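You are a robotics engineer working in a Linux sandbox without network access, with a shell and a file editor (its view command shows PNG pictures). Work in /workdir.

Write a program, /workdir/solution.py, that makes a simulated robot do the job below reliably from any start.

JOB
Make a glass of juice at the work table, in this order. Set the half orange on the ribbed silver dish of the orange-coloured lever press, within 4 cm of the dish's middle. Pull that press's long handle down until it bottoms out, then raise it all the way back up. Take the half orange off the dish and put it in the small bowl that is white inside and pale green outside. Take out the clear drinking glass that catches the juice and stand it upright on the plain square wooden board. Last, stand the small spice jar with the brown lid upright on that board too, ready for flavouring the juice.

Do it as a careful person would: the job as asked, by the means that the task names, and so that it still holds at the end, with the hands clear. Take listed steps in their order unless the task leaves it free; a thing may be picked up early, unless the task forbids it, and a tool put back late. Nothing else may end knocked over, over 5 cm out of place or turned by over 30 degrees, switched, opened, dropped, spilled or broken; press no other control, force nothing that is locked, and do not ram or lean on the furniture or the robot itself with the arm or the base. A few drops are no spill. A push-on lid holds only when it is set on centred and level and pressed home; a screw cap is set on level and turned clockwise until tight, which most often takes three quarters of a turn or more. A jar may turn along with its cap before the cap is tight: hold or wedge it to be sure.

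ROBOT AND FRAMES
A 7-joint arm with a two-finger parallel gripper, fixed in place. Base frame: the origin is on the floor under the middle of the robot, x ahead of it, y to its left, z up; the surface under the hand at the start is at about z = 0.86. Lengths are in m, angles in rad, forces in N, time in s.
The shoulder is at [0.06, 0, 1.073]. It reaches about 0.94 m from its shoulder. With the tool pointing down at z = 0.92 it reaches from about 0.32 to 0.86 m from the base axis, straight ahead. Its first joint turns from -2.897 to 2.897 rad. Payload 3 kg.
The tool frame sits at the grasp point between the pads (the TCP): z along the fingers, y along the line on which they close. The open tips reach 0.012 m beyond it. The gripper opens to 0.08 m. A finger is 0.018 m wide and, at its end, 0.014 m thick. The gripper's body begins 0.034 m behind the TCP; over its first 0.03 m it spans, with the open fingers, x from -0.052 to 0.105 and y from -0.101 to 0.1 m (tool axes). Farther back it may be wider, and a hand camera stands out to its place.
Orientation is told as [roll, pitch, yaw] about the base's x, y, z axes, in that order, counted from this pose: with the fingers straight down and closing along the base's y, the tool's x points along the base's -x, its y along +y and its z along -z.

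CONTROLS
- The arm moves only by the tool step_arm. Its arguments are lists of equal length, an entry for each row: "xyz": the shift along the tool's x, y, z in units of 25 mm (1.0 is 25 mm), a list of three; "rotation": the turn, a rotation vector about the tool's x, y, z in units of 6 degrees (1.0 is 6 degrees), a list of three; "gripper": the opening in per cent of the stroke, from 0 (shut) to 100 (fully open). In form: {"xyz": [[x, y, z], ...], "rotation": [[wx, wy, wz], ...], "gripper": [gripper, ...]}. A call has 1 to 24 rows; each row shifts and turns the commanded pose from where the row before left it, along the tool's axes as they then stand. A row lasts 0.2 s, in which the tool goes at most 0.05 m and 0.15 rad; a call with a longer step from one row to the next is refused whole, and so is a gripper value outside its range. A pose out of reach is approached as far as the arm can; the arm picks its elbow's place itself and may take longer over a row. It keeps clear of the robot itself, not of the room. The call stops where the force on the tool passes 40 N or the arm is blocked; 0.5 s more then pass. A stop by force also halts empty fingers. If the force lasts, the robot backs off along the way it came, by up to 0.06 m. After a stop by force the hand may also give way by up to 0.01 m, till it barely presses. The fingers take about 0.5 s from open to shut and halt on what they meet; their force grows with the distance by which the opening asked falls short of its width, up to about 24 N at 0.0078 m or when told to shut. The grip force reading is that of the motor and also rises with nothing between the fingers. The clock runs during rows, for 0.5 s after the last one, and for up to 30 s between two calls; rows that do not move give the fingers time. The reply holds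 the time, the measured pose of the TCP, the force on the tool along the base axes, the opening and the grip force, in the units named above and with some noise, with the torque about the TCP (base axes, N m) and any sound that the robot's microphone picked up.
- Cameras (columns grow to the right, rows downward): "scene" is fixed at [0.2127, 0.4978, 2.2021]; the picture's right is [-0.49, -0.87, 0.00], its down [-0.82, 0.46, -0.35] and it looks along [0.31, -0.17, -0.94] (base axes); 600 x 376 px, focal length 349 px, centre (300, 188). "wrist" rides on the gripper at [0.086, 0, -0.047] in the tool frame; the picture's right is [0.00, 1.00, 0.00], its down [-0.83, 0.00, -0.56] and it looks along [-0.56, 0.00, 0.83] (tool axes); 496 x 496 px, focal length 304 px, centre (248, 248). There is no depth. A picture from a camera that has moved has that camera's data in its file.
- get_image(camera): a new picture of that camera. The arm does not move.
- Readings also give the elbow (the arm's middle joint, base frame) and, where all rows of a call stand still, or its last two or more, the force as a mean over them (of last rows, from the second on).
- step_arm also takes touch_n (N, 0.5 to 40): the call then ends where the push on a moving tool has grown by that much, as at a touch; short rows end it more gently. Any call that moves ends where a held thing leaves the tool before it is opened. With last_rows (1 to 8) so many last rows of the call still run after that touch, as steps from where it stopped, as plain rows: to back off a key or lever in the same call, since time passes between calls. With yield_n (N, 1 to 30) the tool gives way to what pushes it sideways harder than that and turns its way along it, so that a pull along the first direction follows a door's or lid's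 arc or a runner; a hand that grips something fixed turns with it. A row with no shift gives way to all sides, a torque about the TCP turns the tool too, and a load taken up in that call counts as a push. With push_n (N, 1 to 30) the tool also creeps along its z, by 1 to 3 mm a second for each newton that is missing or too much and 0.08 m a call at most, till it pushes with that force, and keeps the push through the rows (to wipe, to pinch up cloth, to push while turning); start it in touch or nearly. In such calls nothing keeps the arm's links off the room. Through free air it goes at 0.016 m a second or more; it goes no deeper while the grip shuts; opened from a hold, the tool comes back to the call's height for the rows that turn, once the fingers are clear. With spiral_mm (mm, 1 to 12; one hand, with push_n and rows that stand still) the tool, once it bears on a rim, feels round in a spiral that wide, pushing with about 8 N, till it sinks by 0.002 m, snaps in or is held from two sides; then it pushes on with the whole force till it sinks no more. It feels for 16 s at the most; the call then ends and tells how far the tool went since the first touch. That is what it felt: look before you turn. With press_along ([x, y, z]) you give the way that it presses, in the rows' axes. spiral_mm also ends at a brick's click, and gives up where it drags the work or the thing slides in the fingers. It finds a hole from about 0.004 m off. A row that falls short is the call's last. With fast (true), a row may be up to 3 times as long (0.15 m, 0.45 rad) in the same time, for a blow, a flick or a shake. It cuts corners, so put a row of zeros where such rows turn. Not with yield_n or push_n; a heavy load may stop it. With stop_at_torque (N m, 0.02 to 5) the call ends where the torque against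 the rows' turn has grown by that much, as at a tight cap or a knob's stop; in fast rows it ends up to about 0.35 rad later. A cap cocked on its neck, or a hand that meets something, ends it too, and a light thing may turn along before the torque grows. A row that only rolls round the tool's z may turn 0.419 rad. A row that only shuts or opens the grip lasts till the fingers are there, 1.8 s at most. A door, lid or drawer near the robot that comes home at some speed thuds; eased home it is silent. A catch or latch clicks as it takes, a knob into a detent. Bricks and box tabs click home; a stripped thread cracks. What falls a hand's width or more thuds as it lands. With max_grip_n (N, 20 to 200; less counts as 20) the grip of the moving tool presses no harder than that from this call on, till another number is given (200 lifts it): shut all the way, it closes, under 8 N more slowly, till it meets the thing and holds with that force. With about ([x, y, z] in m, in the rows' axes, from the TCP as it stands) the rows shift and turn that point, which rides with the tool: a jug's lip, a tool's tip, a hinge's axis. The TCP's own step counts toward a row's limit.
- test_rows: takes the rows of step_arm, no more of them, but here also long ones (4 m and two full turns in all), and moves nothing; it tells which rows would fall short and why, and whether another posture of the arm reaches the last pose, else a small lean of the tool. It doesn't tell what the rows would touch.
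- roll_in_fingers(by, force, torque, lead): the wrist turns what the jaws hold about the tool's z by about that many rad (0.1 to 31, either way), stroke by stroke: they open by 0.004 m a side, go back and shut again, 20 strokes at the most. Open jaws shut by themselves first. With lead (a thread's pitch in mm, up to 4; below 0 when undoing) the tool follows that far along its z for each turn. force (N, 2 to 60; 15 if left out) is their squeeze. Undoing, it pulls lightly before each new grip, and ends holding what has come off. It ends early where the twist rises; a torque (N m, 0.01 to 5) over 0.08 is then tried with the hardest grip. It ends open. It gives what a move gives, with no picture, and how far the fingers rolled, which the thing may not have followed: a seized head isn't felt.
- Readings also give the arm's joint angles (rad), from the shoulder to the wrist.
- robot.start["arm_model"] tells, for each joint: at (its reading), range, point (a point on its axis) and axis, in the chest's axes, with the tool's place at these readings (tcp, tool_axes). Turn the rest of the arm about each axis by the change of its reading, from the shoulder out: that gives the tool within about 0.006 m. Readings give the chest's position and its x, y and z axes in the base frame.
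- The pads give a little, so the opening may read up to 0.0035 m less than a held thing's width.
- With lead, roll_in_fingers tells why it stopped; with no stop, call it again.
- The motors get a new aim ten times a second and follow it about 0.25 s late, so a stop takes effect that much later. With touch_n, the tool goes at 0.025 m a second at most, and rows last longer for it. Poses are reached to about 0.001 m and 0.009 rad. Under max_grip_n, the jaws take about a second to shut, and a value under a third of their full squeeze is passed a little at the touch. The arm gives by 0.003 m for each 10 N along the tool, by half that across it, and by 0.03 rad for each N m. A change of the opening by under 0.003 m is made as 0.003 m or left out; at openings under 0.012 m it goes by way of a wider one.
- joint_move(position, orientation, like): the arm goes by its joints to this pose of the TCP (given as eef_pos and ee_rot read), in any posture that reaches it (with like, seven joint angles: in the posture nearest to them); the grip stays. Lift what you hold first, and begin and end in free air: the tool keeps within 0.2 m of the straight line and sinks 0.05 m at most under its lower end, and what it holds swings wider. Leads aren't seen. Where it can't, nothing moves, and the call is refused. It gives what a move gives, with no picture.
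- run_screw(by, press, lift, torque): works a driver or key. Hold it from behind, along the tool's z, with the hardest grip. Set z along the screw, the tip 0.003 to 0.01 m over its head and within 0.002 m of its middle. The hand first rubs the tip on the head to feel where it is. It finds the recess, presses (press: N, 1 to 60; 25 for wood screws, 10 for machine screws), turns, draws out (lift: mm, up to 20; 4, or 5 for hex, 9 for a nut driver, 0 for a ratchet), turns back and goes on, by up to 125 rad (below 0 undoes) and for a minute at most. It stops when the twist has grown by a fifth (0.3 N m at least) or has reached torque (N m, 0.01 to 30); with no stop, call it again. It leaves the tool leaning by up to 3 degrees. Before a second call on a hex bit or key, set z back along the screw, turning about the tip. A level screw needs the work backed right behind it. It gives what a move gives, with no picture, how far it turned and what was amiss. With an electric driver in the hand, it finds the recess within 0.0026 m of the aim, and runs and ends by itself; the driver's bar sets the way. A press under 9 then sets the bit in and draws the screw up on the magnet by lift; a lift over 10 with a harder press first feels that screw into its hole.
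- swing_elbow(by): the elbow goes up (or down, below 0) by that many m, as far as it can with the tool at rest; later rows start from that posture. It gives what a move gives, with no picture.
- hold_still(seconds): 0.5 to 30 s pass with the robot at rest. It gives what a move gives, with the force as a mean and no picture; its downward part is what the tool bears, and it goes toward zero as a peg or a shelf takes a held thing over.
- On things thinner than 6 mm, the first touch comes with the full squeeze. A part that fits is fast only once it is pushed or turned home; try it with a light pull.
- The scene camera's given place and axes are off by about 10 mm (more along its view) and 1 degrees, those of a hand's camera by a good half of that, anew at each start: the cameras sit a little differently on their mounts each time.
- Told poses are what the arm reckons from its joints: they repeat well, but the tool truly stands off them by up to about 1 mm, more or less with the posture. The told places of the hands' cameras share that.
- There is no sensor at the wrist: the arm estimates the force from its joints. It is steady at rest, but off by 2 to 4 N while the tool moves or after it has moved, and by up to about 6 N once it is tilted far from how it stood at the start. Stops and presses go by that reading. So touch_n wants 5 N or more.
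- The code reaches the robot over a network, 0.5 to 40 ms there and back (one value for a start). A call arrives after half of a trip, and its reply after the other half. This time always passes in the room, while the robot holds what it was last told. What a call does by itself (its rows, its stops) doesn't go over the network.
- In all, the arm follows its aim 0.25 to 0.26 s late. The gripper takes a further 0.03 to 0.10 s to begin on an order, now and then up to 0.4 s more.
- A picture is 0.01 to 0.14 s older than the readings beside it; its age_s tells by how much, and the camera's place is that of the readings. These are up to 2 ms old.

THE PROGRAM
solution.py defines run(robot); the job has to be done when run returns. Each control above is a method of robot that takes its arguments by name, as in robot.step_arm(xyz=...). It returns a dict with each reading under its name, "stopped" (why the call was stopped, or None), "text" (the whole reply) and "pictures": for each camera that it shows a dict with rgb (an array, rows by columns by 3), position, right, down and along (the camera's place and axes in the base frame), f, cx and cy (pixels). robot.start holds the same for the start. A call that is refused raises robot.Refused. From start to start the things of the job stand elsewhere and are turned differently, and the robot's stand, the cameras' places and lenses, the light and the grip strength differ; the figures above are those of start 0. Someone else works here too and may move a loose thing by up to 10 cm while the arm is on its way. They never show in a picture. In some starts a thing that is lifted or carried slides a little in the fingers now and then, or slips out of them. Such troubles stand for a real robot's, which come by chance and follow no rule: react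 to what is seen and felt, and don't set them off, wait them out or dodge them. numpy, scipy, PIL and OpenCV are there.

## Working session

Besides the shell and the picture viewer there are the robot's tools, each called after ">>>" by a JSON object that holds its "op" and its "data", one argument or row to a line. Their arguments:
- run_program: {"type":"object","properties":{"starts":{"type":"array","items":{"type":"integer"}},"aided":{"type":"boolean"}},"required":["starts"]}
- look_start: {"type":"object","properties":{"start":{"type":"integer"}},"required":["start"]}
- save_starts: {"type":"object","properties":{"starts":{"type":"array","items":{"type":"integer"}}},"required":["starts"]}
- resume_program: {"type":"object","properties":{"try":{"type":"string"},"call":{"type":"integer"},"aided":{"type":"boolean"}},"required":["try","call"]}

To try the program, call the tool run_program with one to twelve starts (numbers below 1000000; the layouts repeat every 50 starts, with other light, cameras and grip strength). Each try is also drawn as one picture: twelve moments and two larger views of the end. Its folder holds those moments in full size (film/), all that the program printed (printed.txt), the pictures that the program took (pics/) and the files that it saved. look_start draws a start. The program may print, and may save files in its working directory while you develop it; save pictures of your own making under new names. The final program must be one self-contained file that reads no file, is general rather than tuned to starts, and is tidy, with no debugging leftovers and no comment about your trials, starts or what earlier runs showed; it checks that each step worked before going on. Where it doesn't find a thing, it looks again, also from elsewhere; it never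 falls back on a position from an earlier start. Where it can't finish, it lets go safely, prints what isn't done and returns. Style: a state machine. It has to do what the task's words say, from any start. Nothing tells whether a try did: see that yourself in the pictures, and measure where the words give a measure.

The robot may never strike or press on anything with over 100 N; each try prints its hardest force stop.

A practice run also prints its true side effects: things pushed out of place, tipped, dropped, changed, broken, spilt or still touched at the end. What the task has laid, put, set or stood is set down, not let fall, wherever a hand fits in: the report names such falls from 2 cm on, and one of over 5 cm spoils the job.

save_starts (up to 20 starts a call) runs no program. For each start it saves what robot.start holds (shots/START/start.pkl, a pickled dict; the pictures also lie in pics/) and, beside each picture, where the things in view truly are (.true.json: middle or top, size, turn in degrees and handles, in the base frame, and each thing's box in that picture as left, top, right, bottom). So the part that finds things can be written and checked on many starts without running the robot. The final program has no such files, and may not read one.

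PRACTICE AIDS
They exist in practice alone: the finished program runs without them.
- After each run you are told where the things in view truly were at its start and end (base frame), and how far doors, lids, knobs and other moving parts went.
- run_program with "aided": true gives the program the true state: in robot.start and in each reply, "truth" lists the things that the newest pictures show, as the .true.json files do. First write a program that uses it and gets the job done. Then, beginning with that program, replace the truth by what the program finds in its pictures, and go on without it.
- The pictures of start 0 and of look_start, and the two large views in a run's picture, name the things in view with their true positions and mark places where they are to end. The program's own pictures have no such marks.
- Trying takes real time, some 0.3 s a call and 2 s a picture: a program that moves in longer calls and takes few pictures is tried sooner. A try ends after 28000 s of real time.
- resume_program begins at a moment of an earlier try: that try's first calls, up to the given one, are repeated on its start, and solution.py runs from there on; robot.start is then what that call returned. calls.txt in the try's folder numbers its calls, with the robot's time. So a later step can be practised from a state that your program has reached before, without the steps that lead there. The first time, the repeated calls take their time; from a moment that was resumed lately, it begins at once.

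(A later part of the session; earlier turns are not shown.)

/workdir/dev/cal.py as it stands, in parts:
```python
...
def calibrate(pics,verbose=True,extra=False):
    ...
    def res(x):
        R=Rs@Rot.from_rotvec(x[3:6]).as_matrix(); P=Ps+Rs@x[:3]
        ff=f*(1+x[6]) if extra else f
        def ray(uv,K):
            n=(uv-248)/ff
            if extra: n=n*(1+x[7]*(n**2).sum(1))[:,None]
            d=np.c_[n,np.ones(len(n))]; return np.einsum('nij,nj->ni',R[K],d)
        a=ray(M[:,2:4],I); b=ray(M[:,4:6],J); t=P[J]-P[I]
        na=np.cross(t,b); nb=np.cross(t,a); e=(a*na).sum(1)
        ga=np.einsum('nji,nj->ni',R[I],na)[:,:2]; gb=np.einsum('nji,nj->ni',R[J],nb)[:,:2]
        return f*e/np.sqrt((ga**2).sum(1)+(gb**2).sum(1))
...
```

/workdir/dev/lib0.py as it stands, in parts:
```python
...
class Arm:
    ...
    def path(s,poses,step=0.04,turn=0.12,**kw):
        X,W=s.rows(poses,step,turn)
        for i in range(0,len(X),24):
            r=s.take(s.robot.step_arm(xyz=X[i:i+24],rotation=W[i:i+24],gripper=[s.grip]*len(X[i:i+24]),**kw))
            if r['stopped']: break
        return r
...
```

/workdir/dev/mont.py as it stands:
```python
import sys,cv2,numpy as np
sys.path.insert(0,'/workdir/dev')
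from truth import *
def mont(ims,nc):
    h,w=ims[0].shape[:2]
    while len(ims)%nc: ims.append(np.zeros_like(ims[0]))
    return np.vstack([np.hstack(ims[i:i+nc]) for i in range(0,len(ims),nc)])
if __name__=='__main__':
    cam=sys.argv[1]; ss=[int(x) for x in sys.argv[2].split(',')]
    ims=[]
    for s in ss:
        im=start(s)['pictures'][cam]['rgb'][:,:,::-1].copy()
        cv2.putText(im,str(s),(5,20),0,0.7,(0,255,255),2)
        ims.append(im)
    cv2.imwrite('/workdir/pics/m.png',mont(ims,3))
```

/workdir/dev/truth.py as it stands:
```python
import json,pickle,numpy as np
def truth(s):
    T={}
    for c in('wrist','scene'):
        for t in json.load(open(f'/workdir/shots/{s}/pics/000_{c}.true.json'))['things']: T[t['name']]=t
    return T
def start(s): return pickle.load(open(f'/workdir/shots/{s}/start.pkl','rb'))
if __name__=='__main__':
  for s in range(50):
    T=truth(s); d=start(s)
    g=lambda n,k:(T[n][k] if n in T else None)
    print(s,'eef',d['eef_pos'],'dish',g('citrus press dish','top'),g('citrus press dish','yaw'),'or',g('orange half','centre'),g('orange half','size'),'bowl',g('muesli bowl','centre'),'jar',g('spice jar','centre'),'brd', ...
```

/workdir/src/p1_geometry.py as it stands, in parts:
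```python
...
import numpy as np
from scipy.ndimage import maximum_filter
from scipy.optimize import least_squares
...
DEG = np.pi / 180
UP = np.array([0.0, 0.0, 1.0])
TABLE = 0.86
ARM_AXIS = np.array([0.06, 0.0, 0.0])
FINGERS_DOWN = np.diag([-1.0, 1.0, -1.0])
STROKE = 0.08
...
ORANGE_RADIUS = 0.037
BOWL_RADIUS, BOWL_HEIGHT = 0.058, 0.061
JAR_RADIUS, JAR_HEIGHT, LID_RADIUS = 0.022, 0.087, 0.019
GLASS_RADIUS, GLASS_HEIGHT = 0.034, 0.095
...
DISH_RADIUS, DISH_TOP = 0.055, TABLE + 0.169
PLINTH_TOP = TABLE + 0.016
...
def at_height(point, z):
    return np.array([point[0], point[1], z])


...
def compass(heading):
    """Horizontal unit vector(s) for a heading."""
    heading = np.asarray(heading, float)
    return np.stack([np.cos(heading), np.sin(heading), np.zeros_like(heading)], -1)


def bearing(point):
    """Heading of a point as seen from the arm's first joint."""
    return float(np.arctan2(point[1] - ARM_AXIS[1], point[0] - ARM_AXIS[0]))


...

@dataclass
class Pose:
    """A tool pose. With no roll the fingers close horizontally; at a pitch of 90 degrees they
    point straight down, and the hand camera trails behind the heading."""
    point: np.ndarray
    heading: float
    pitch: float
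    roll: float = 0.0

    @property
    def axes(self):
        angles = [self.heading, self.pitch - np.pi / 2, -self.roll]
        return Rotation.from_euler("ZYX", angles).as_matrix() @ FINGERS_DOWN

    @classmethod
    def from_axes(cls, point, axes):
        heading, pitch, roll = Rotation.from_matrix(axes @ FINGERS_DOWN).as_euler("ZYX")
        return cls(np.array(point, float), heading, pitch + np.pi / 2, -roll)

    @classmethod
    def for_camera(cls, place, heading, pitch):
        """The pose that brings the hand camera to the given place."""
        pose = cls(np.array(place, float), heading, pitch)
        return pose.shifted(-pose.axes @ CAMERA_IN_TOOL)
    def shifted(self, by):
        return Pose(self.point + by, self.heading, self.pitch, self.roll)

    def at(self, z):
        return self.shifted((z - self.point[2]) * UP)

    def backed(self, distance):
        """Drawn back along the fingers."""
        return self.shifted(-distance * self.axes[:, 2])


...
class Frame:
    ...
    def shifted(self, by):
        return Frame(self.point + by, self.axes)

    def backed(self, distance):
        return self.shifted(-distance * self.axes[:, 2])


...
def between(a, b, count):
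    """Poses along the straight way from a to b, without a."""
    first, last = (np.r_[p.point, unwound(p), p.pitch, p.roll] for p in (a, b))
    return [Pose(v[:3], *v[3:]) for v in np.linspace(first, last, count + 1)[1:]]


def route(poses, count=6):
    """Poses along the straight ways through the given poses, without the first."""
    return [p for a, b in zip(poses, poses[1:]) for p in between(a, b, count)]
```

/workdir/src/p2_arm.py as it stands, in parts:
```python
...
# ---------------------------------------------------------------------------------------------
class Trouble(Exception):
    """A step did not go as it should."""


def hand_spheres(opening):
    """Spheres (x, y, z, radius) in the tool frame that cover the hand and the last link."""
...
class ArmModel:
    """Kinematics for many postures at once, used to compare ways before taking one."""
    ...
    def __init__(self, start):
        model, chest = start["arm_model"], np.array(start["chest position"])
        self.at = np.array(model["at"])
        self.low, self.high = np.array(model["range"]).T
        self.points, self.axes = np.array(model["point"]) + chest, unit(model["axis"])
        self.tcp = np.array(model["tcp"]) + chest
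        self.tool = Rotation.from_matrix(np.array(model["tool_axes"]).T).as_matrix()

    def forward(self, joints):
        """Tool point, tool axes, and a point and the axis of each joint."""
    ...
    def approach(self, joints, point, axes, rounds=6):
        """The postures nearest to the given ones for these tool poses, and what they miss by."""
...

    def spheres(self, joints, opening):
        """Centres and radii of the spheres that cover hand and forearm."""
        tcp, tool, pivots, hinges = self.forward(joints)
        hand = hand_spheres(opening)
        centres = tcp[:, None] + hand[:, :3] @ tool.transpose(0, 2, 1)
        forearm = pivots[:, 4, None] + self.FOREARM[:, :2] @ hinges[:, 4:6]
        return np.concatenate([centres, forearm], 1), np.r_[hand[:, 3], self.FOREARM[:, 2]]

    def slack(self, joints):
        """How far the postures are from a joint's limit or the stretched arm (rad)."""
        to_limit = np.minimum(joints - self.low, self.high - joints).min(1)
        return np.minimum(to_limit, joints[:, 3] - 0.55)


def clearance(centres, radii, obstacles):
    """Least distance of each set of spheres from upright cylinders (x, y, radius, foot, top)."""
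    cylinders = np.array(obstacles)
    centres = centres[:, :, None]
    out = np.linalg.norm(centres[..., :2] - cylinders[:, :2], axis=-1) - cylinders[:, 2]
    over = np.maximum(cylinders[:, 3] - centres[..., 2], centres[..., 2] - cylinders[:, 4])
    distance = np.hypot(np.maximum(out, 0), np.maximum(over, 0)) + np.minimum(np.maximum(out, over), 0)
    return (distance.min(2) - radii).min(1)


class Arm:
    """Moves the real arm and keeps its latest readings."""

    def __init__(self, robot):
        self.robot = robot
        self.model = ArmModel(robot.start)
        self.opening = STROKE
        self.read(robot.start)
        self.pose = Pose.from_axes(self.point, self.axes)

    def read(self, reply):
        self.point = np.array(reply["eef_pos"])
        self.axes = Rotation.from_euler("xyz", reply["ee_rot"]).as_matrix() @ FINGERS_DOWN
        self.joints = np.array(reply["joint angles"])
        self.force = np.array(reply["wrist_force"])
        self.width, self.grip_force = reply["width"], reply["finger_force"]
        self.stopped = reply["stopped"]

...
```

View /workdir/pics/m.png

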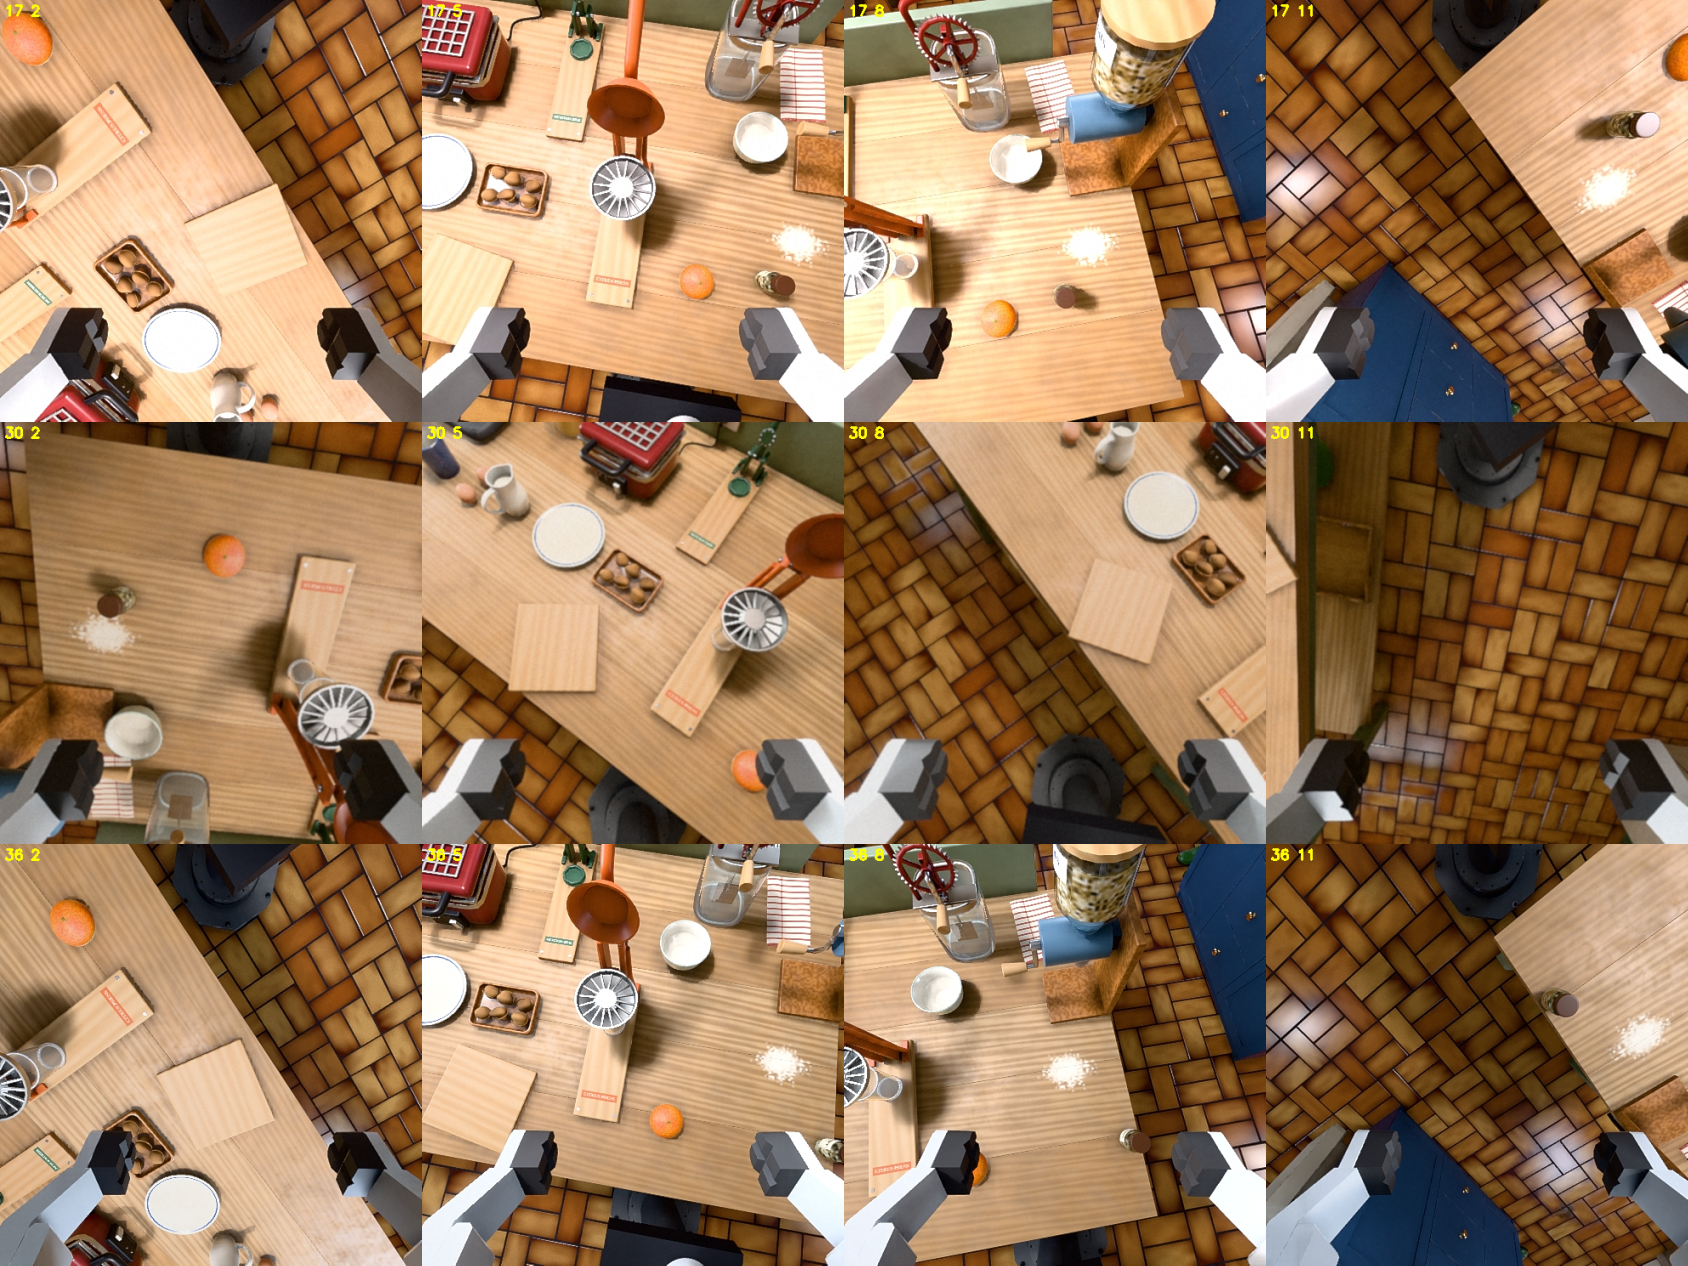

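```bash
cd /workdir; cat > src/p3_views.py <<'EOF'


# ---------------------------------------------------------------------------------------------
# Pictures of the hand camera: geometry, calibration and depth
# ---------------------------------------------------------------------------------------------
class View:
    """One picture of the hand camera, with the fingers masked out."""

    def __init__(self, picture, arm_point, arm_axes, width):
        self.rgb = np.asarray(picture["rgb"], np.uint8)
        self.focal = picture["f"]
        self.centre = np.array([picture["cx"], picture["cy"]]) - 0.5
        self.told_place = np.array(picture["position"], float)
        told = np.array([picture["right"], picture["down"], picture["along"]]).T
        self.told_axes = Rotation.from_matrix(told).as_matrix()
        self.remount(np.zeros(6))
        self.open = np.ones(self.rgb.shape[:2], np.float32)
        for side in (-1, 1):
            finger = [(x, side * (width / 2 + y), z) for x in (-0.014, 0.014)
                      for y, z in ((-0.005, 0.018), (0.02, 0.018), (-0.005, -0.01), (0.035, -0.036))]
            self.hide(arm_point + np.array(finger) @ arm_axes.T)

    def remount(self, error):
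        """Applies the mount's error: a shift and a turn in the camera's axes."""
        self.place = self.told_place + self.told_axes @ error[:3]
        self.axes = self.told_axes @ Rotation.from_rotvec(error[3:]).as_matrix()

    def hide(self, points):
        """Masks out what the hull of these points covers."""
        outline = cv2.convexHull(np.clip(self.project(points), -2000, 2000).astype(np.int32))
        cv2.fillConvexPoly(self.open, outline, 0)

    def project(self, points):
        local = (points - self.place) @ self.axes
        return self.centre + self.focal * local[..., :2] / np.maximum(local[..., 2:], 1e-3)

    def rays(self, pixels):
        """Directions through pixels, scaled to a unit of depth."""
        flat = (pixels - self.centre) / self.focal
        return np.concatenate([flat, np.ones_like(flat[..., :1])], -1) @ self.axes.T

    def sample(self, image, points):
        """The image's values where a 2-D array of points shows, and whether each is in view."""
        pixels = np.clip(self.project(points), -9, 9999).astype(np.float32)
        seen = cv2.remap(self.open, pixels, None, cv2.INTER_LINEAR) > 0.99
        return cv2.remap(image, pixels, None, cv2.INTER_LINEAR, None, cv2.BORDER_REPLICATE), seen


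def mount_error(views):
    """How the camera sits off its told place, from spots that two views share."""
    sift, matcher = cv2.SIFT_create(700, contrastThreshold=0.015), cv2.BFMatcher()
    spots = [sift.detectAndCompute(cv2.cvtColor(v.rgb, cv2.COLOR_RGB2GRAY), v.open.astype(np.uint8))
             for v in views]
    pairs = []
    for i, j in combinations(range(len(views)), 2):
        if min(len(spots[i][0]), len(spots[j][0])) > 1:
            good = [best for best, second in matcher.knnMatch(spots[i][1], spots[j][1], k=2)
                    if best.distance < 0.75 * second.distance]
            pairs += [(i, j, *spots[i][0][m.queryIdx].pt, *spots[j][0][m.trainIdx].pt)
                      for m in sorted(good, key=lambda m: m.distance)[:60]]
    pairs = np.array(pairs)
    first, second = pairs[:, 0].astype(int), pairs[:, 1].astype(int)
    focal = views[0].focal
    ray_a, ray_b = (np.c_[(pairs[:, k:k + 2] - 0.25 - views[0].centre) / focal, np.ones(len(pairs))]
                    for k in (2, 4))
    told_places = np.array([v.told_place for v in views])
    told_axes = np.array([v.told_axes for v in views])

    def off_epipolar_line(error):
        axes = told_axes @ Rotation.from_rotvec(error[3:]).as_matrix()
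        places = told_places + told_axes @ error[:3]
        base = places[second] - places[first]
        a, b = np.einsum("nij,nj->ni", axes[first], ray_a), np.einsum("nij,nj->ni", axes[second], ray_b)
        line_a = np.einsum("nji,nj->ni", axes[first], np.cross(base, b))
        line_b = np.einsum("nji,nj->ni", axes[second], np.cross(base, a))
        slope = np.linalg.norm(np.c_[line_a[:, :2], line_b[:, :2]], axis=1) + 1e-9
        return focal * (ray_a * line_a).sum(1) / slope

    error, usual = np.zeros(6), np.repeat([0.005, 0.01], 3)
    for gate in (15, 5, 2):
        kept = np.abs(off_epipolar_line(error)) < gate
        error = least_squares(lambda e: np.r_[off_epipolar_line(e)[kept], 0.5 * e / usual], error,
                              loss="soft_l1", f_scale=gate / 5, x_scale=usual).x
    return error


def stereo_points(middle, others):
    """Points in the room that a view and its close neighbours agree on (a sweep of planes)."""
    def detail(view):
        light = np.log(cv2.GaussianBlur(view.rgb.astype(np.float32), (0, 0), 0.7) + 25)
        return light - cv2.GaussianBlur(light, (0, 0), 4)

    rows, columns = middle.open.shape
    pixels = np.dstack(np.meshgrid(np.arange(0, columns, 2.0), np.arange(0, rows, 2.0)))
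    rays = middle.rays(pixels)
    own = detail(middle)[::2, ::2]
    details = [detail(view) for view in others]
    nearness = np.linspace(0.5, 6.0, 84)
    costs = np.zeros((len(nearness), *own.shape[:2]), np.float32)
    for cost, near in zip(costs, nearness):
        for view, image in zip(others, details):
            theirs, seen = view.sample(image, middle.place + rays / near)
            differs = np.where(seen, np.minimum(np.abs(own - theirs).sum(2), 0.4), 0.4)
            cost += cv2.blur(differs.astype(np.float32), (5, 5))
    best, least = costs.argmin(0), costs.min(0)
    elsewhere = np.abs(np.arange(len(nearness))[:, None, None] - best) > 2
    sure = (least < 0.75 * np.where(elsewhere, costs, np.inf).min(0)) & (middle.open[::2, ::2] > 0)
    planes = np.where(sure, best, -1).astype(np.int16)
    cv2.filterSpeckles(planes, -1, 25, 1)
    return (middle.place + rays / nearness[best][..., None])[planes >= 0]
EOF
cat > dev/ld.py <<'EOF'
import sys,pickle,time,glob,json
sys.path.insert(0,'/workdir/dev')
for f in sorted(glob.glob('/workdir/src/p[1-4]*.py')): exec(compile(open(f).read(),f,'exec'))
from mont import mont
def load(d):
    rec=pickle.load(open(f'/workdir/runs/{d}/rec.pkl','rb'))
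    return rec,[View(r['pic'],r['p'],r['R'],r.get('w',0.08)) for r in rec]
def tt(r): return {t['name']:t for t in (r['truth'] or [])}
def save(ims,nc): cv2.imwrite('/workdir/pics/m.png',mont(ims,nc))
EOF
cat > dev/t1.py <<'EOF'
from ld import *
ims=[]
for s in (17,20,30,36):
    rec,V=load(f'020_start{s}')
    t=time.time(); e=mount_error(V); print(s,np.round(e[:3]*1e3,1),np.round(e[3:]/DEG,2),round(time.time()-t,1))
    for v in V: v.remount(e)
    t=time.time(); P=np.concatenate([stereo_points(V[i],[V[i-1],V[i+1]]) for i in (2,5,8,11)]); print(len(P),time.time()-t, np.median(P[np.abs(P[:,2]-.86)<.02,2]))
    H=np.zeros((170,110)); ij=np.round((P[:,[1,0]]-[-.8,0.05])/.01).astype(int); ok=(ij>=0).all(1)&(ij<[170,110]).all(1)&(P[:,2]>.8)
    np.maximum.at(H,tuple(ij[ok].T),P[ok,2])
    im=cv2.applyColorMap((np.clip((H-.84)/.45,0,1)**.6*255).astype(np.uint8),cv2.COLORMAP_TURBO); im[H==0]=0
    ims.append(cv2.resize(np.ascontiguousarray(im.transpose(1,0,2)[::-1,::-1]),None,fx=5,fy=5,interpolation=0))
save(ims,2)
EOF
cd dev; python t1.py
```

```text
17 [ 0.7 -1.6 -0.2] [-0.18  0.01 -0.12] 0.9
152622 3.192162275314331 0.8620147984520787
20 [-0.5 -3.4 -0.7] [ 0.    0.07 -0.34] 0.8
151108 3.0749497413635254 0.8583300799133076
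30 [-3.4 -2.5 10.9] [ 0.13 -0.02  0.04] 0.8
134339 3.0272374153137207 0.8587381803056647
36 [-8.9  2.2 -5.9] [-0.2  -0.16 -0.24] 0.8
156057 2.697739601135254 0.8574417165289026
```

View /workdir/pics/m.png

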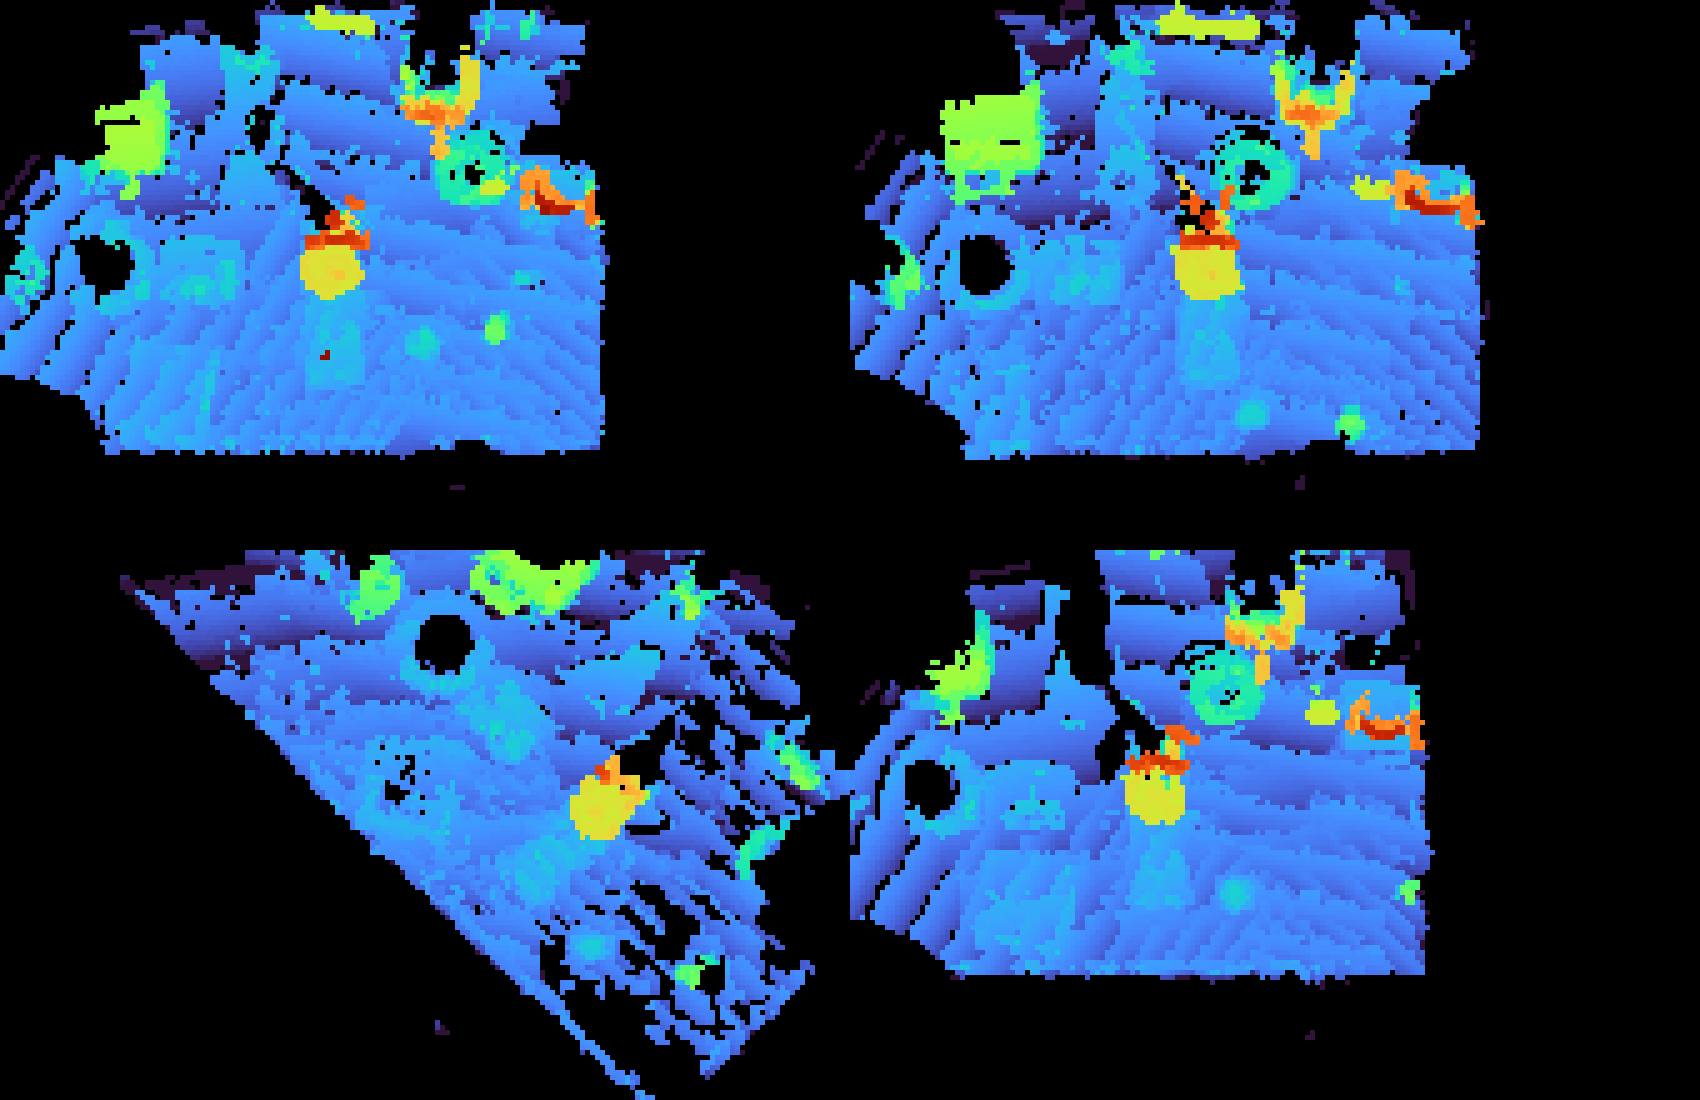

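```bash
cd /workdir; python - <<'EOF'
import re
s=open('src/p3_views.py').read()
old=s[s.index("    planes = np.where(sure"):]
new='''    planes = np.where(sure & (best > 0) & (best < len(nearness) - 1), best, -1).astype(np.int16)
    cv2.filterSpeckles(planes, -1, 25, 1)
    row, column = np.nonzero(planes >= 0)
    before, at, after = (costs[best[row, column] + k, row, column] for k in (-1, 0, 1))
    exact = best[row, column] + 0.5 * (before - after) / (np.maximum(before, after) - at + 1e-6)
    near = np.interp(exact, np.arange(len(nearness)), nearness)
    return middle.place + rays[row, column] / near[:, None]
'''
open('src/p3_views.py','w').write(s.replace(old,new))
s=open('src/p1_geometry.py').read()
s=s.replace("from scipy.ndimage import maximum_filter","from scipy.ndimage import distance_transform_edt, map_coordinates")
s+='''

@dataclass
class Place:
    """Where a thing stands: the middle of its foot, and how it is turned."""
    point: np.ndarray
    heading: float = 0.0

    def local(self, ahead, left, z):
        """A point given by its offset from the thing, in the thing's own directions."""
        offset = ahead * compass(self.heading) + left * compass(self.heading + np.pi / 2)
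        return at_height(self.point + offset, z)
'''
open('src/p1_geometry.py','w').write(s)
s=open('src/p2_arm.py').read()
a=s.index("def clearance(");b=s.index("class Arm:")
s=s[:a]+s[b:]
s=s.replace('''    def spheres(self, joints, opening):
        """Centres and radii of the spheres that cover hand and forearm."""
        tcp, tool, pivots, hinges = self.forward(joints)
        hand = hand_spheres(opening)
''','''    def spheres(self, joints, hand):
        """Centres and radii of the hand's spheres and of those that cover the forearm."""
        tcp, tool, pivots, hinges = self.forward(joints)
''')
s+='''
    def raise_elbow(self):
        self.read(self.robot.swing_elbow(by=0.3))
'''
open('src/p2_arm.py','w').write(s)
EOF
cat > src/p5_plan.py <<'EOF'


# ---------------------------------------------------------------------------------------------
# What stands on the table, and ways between those things
# ---------------------------------------------------------------------------------------------
class Room:
    """The things of the job as upright cylinders, and all else as a map of distances."""
    CORNER, CELL, CELLS = np.array([-0.2, -1.1, TABLE - 0.02]), 0.008, (175, 280, 80)
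    # Cylinders: ahead of the thing's middle, radius, foot and top above the thing's own foot.
    SHAPES = {
        "orange": [(0, ORANGE_RADIUS, 0, ORANGE_RADIUS)],
        "bowl": [(0, BOWL_RADIUS, 0, BOWL_HEIGHT)],
        "jar": [(0, JAR_RADIUS, 0, JAR_HEIGHT)],
        "glass": [(0, GLASS_RADIUS, 0, GLASS_HEIGHT)],
        "dish": [(0, DISH_RADIUS, 0.135, 0.169)],
        "press": [(0.08, 0.035, 0, 0.235)],
        "lever": [(0.075, 0.045, 0.255, 0.35), (0.12, 0.022, 0.28, 0.37),
                  (0.16, 0.022, 0.35, 0.42), (0.188, 0.022, 0.39, 0.49)],
    }

    def __init__(self):
        self.places = {}
        self.points = np.zeros((0, 3))
        self.distances = None

    def cylinders(self, without=()):
        """Rows of x, y, radius, foot and top."""
        rows = []
        for name, shape in self.SHAPES.items():
            place = self.places.get("press" if name in ("dish", "lever") else name)
            if place is not None and name not in without:
                rows += [(*place.local(ahead, 0, 0)[:2], radius, place.point[2] + foot,
                          place.point[2] + top) for ahead, radius, foot, top in shape]
        return np.array(rows).reshape(-1, 5)

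    def from_things(self, points, without=()):
        """Distance of each point from the nearest thing of the job; below zero inside it."""
        cylinders, points = self.cylinders(without), points[..., None, :]
        out = np.linalg.norm(points[..., :2] - cylinders[:, :2], axis=-1) - cylinders[:, 2]
        over = np.maximum(cylinders[:, 3] - points[..., 2], points[..., 2] - cylinders[:, 4])
        outside = np.hypot(np.maximum(out, 0), np.maximum(over, 0))
        return (outside + np.minimum(np.maximum(out, over), 0)).min(-1, initial=1.0)

    def add_points(self, points):
        raised = (points[:, 2] > TABLE + 0.028) & (np.hypot(*(points - ARM_AXIS).T[:2]) > 0.2)
        self.points = np.concatenate([self.points, points[raised]])
        self.distances = None

    def note(self, name, place):
        """Records where a thing is; what was seen of it there no longer counts as clutter."""
        self.places[name] = place
        own = self.from_things(self.points) < 0.022
        if own.any():
            self.points, self.distances = self.points[~own], None

    def clearance(self, centres, radii, without=()):
        """Least distance of each set of spheres from everything but the table itself."""
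        if self.distances is None:
            edges = [low + self.CELL * (np.arange(n + 1) - 0.5) for low, n in zip(self.CORNER, self.CELLS)]
            self.distances = distance_transform_edt(np.histogramdd(self.points, edges)[0] < 3, self.CELL)
        cells = np.moveaxis((centres - self.CORNER) / self.CELL, -1, 0)
        clutter = map_coordinates(self.distances, cells, order=1, mode="nearest")
        return (np.minimum(clutter, self.from_things(centres, without)) - radii).min(-1)


class Planner:
    """Picks among hand poses and ways to them by reach and by room to spare."""
    ROOMY, EASY = 0.035, 0.4

    def __init__(self, arm, room):
        self.arm, self.room = arm, room

    def trace(self, ways, joints, hand=None, without=()):
        """Follows ways of equal length in the model. Gives the last postures and, for each pose
        on the way, the strain on the joints and the hand's clearance."""
        model, strain, clear = self.arm.model, [], []
        for poses in zip(*ways):
            points, axes = np.array([p.point for p in poses]), Pose.stacked_axes(poses)
            joints, miss = model.approach(joints, points, axes)
            tight = np.maximum(0, 1 - model.slack(joints) / self.EASY)
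            strain.append(tight ** 2 + 20 * (miss > 0.002))
            clear.append(np.ones(len(ways)) if hand is None else
                         self.room.clearance(*model.spheres(joints, hand), without))
        return joints, np.array(strain), np.array(clear)

    def crowding(self, clear):
        return np.maximum(0, 1 - clear / self.ROOMY) ** 2 * 3 + 10 * (clear < 0)

    def detours(self, start, end):
        """Ways from start to end, each by one point between, with a cost for their length."""
        first, last = bearing(start.point), bearing(end.point)
        middles = [(start.point + end.point) / 2]
        middles += [ARM_AXIS + radius * compass(heading) for radius in (0.30, 0.40, 0.52)
                    for heading in (first, (first + last) / 2, last, last + 0.3 * np.sign(last - first))]
        ways, costs = [], []
        for middle, rise, share in product(middles, (0, 0.05, 0.13), (0.5, 1.0)):
            height = max(start.point[2], end.point[2]) + rise
            turned = between(start, end, 2)[int(share)]
            via = turned.shifted(at_height(middle, height) - turned.point)
            way = [start.at(start.point[2] + rise), via, end.at(end.point[2] + rise), end]
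            length = sum(np.linalg.norm(a.point - b.point) for a, b in zip([start] + way, way))
            ways.append(way)
            costs.append(length + 2 * rise)
        return ways, costs

    def choose(self, approaches, penalties=None, without=()):
        """Each approach is a list of poses: where to arrive, then how to close in. Gives the best
        one and a way to its first pose. While closing in, the named things may be neared."""
        arm = self.arm
        hand = hand_spheres(arm.opening)
        laden = np.concatenate([hand, arm.load])
        penalties = np.zeros(len(approaches)) if penalties is None else np.array(penalties)

        def closing_cost(chosen, joints):
            ways = [[approaches[i][0]] + route(approaches[i], 2) for i in chosen]
            _, strain, clear = self.trace(ways, joints, hand, without)
            return penalties[chosen] + strain.max(0) + self.crowding(clear).max(0), clear.min(0)

        everyone = np.arange(len(approaches))
        joints = self.trace([between(arm.pose, a[0], 6) for a in approaches],
                            np.tile(arm.joints, (len(approaches), 1)))[0]
        favourites = np.argsort(closing_cost(everyone, joints)[0])[:4]
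        chosen, ways, lengths = [], [], []
        for i in favourites:
            more, costs = self.detours(arm.pose, approaches[i][0])
            chosen, ways, lengths = chosen + [i] * len(more), ways + more, lengths + costs
        poses = [w[:1] + route(w[:3], 7) + w[3:] for w in ways]
        joints, strain, clear = self.trace(poses, np.tile(arm.joints, (len(ways), 1)), laden)
        closing, closest = closing_cost(np.array(chosen), joints)
        crowding = self.crowding(clear)
        total = closing + lengths + strain.max(0) + crowding.max(0) + crowding.mean(0)
        best = int(np.argmin(total))
        self.last = (total[best], closing[best], closest[best], clear[:, best].min(), strain[:, best].max())
        if max(strain[:, best].max(), closing[best]) >= 20:
            raise Trouble("there is no way within reach")
        return approaches[chosen[best]], ways[best]
EOF
python - <<'EOF'
s=open('/workdir/src/p1_geometry.py').read()
old=s[s.index("    @property\n    def axes(self):"):s.index("    @classmethod\n    def from_axes")]
new='''    @staticmethod
    def stacked_axes(poses):
        angles = [(p.heading, p.pitch - np.pi / 2, -p.roll) for p in poses]
        return Rotation.from_euler("ZYX", angles).as_matrix() @ FINGERS_DOWN

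    @property
    def axes(self):
        return self.stacked_axes([self])[0]

'''
open('/workdir/src/p1_geometry.py','w').write(s.replace(old,new))
s=open('/workdir/src/p2_arm.py').read()
s=s.replace("        self.opening = STROKE\n","        self.opening = STROKE\n        self.load = NO_LOAD\n")
s=s.replace('''class Trouble(Exception):''','''NO_LOAD = np.zeros((0, 4))


class Trouble(Exception):''')
open('/workdir/src/p2_arm.py','w').write(s)
EOF
cat > dev/t2.py <<'EOF'
from ld import *
exec(open('/workdir/src/p5_plan.py').read())
from truth import truth,start
class FA: pass
for s in (17,20,30,36):
    rec,V=load(f'020_start{s}'); e=mount_error(V)
    for v in V: v.remount(e)
    room=Room()
    for i in (2,5,8,11): room.add_points(stereo_points(V[i],[V[i-1],V[i+1]]))
    T=truth(s); pr=Place(at_height(T['citrus press dish']['top'],TABLE),(T['citrus press dish']['yaw']+90)*DEG)
    room.note('press',pr); room.note('glass',Place(at_height(pr.point,PLINTH_TOP)))
    for n,k in (('orange','orange half'),('bowl','muesli bowl'),('jar','spice jar')): room.note(n,Place(at_height(T[k]['centre'],TABLE)))
    del room.places['orange']
    a=FA(); a.model=ArmModel(start(s)); a.opening=0.07; a.load=np.array([[0,0,0,0.037]]); a.pose=Pose(pr.local(-0.12,0,1.08),pr.heading,70*DEG)
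    q=np.array([[bearing(pr.point),0,0,2,0,1.2,0]]); a.joints=a.model.approach(q,a.pose.point[None],a.pose.axes[None],30)[0][0]
    B=room.places['bowl'].point; ap=[];pen=[]
    for h,p in product(range(-120,181,10),(50,60,70,85,100,115)):
        g=Pose(at_height(B,0.913),bearing(B)+h*DEG,p*DEG); u=g.shifted(0.035*UP); ap.append([u.backed(0.09),u,g]); pen.append(((p-70)/50)**2+(h/200)**2)
    pl=Planner(a,room); t=time.time(); A,w=pl.choose(ap,pen,('bowl',))
    print(s,round(time.time()-t,1),len(room.points),'h',round((A[0].heading-bearing(B))/DEG),'p',round(A[0].pitch/DEG),np.round(pl.last,3),[np.round(x.point,2).tolist() for x in w])
EOF
cd dev; python t2.py
```

```text
17 0.7 7830 h -40 p 50 [1.28  0.833 0.019 0.033 0.   ] [[0.48, 0.23, 1.08], [0.58, -0.0, 1.08], [0.75, -0.0, 1.02], [0.75, -0.0, 1.02]]
20 0.7 9420 h 80 p 60 [3.742 2.191 0.007 0.016 0.043] [[0.48, 0.18, 1.08], [0.45, 0.09, 1.08], [0.79, 0.05, 1.03], [0.79, 0.05, 1.03]]
30 0.6 3203 h -10 p 70 [0.435 0.003 0.108 0.044 0.   ] [[0.54, -0.22, 1.08], [0.46, -0.33, 1.08], [0.5, -0.62, 1.03], [0.5, -0.62, 1.03]]
36 0.6 5475 h 30 p 50 [2.507 1.301 0.014 0.02  0.   ] [[0.54, 0.28, 1.13], [0.67, 0.19, 1.13], [0.81, 0.11, 1.07], [0.81, 0.11, 1.02]]
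```

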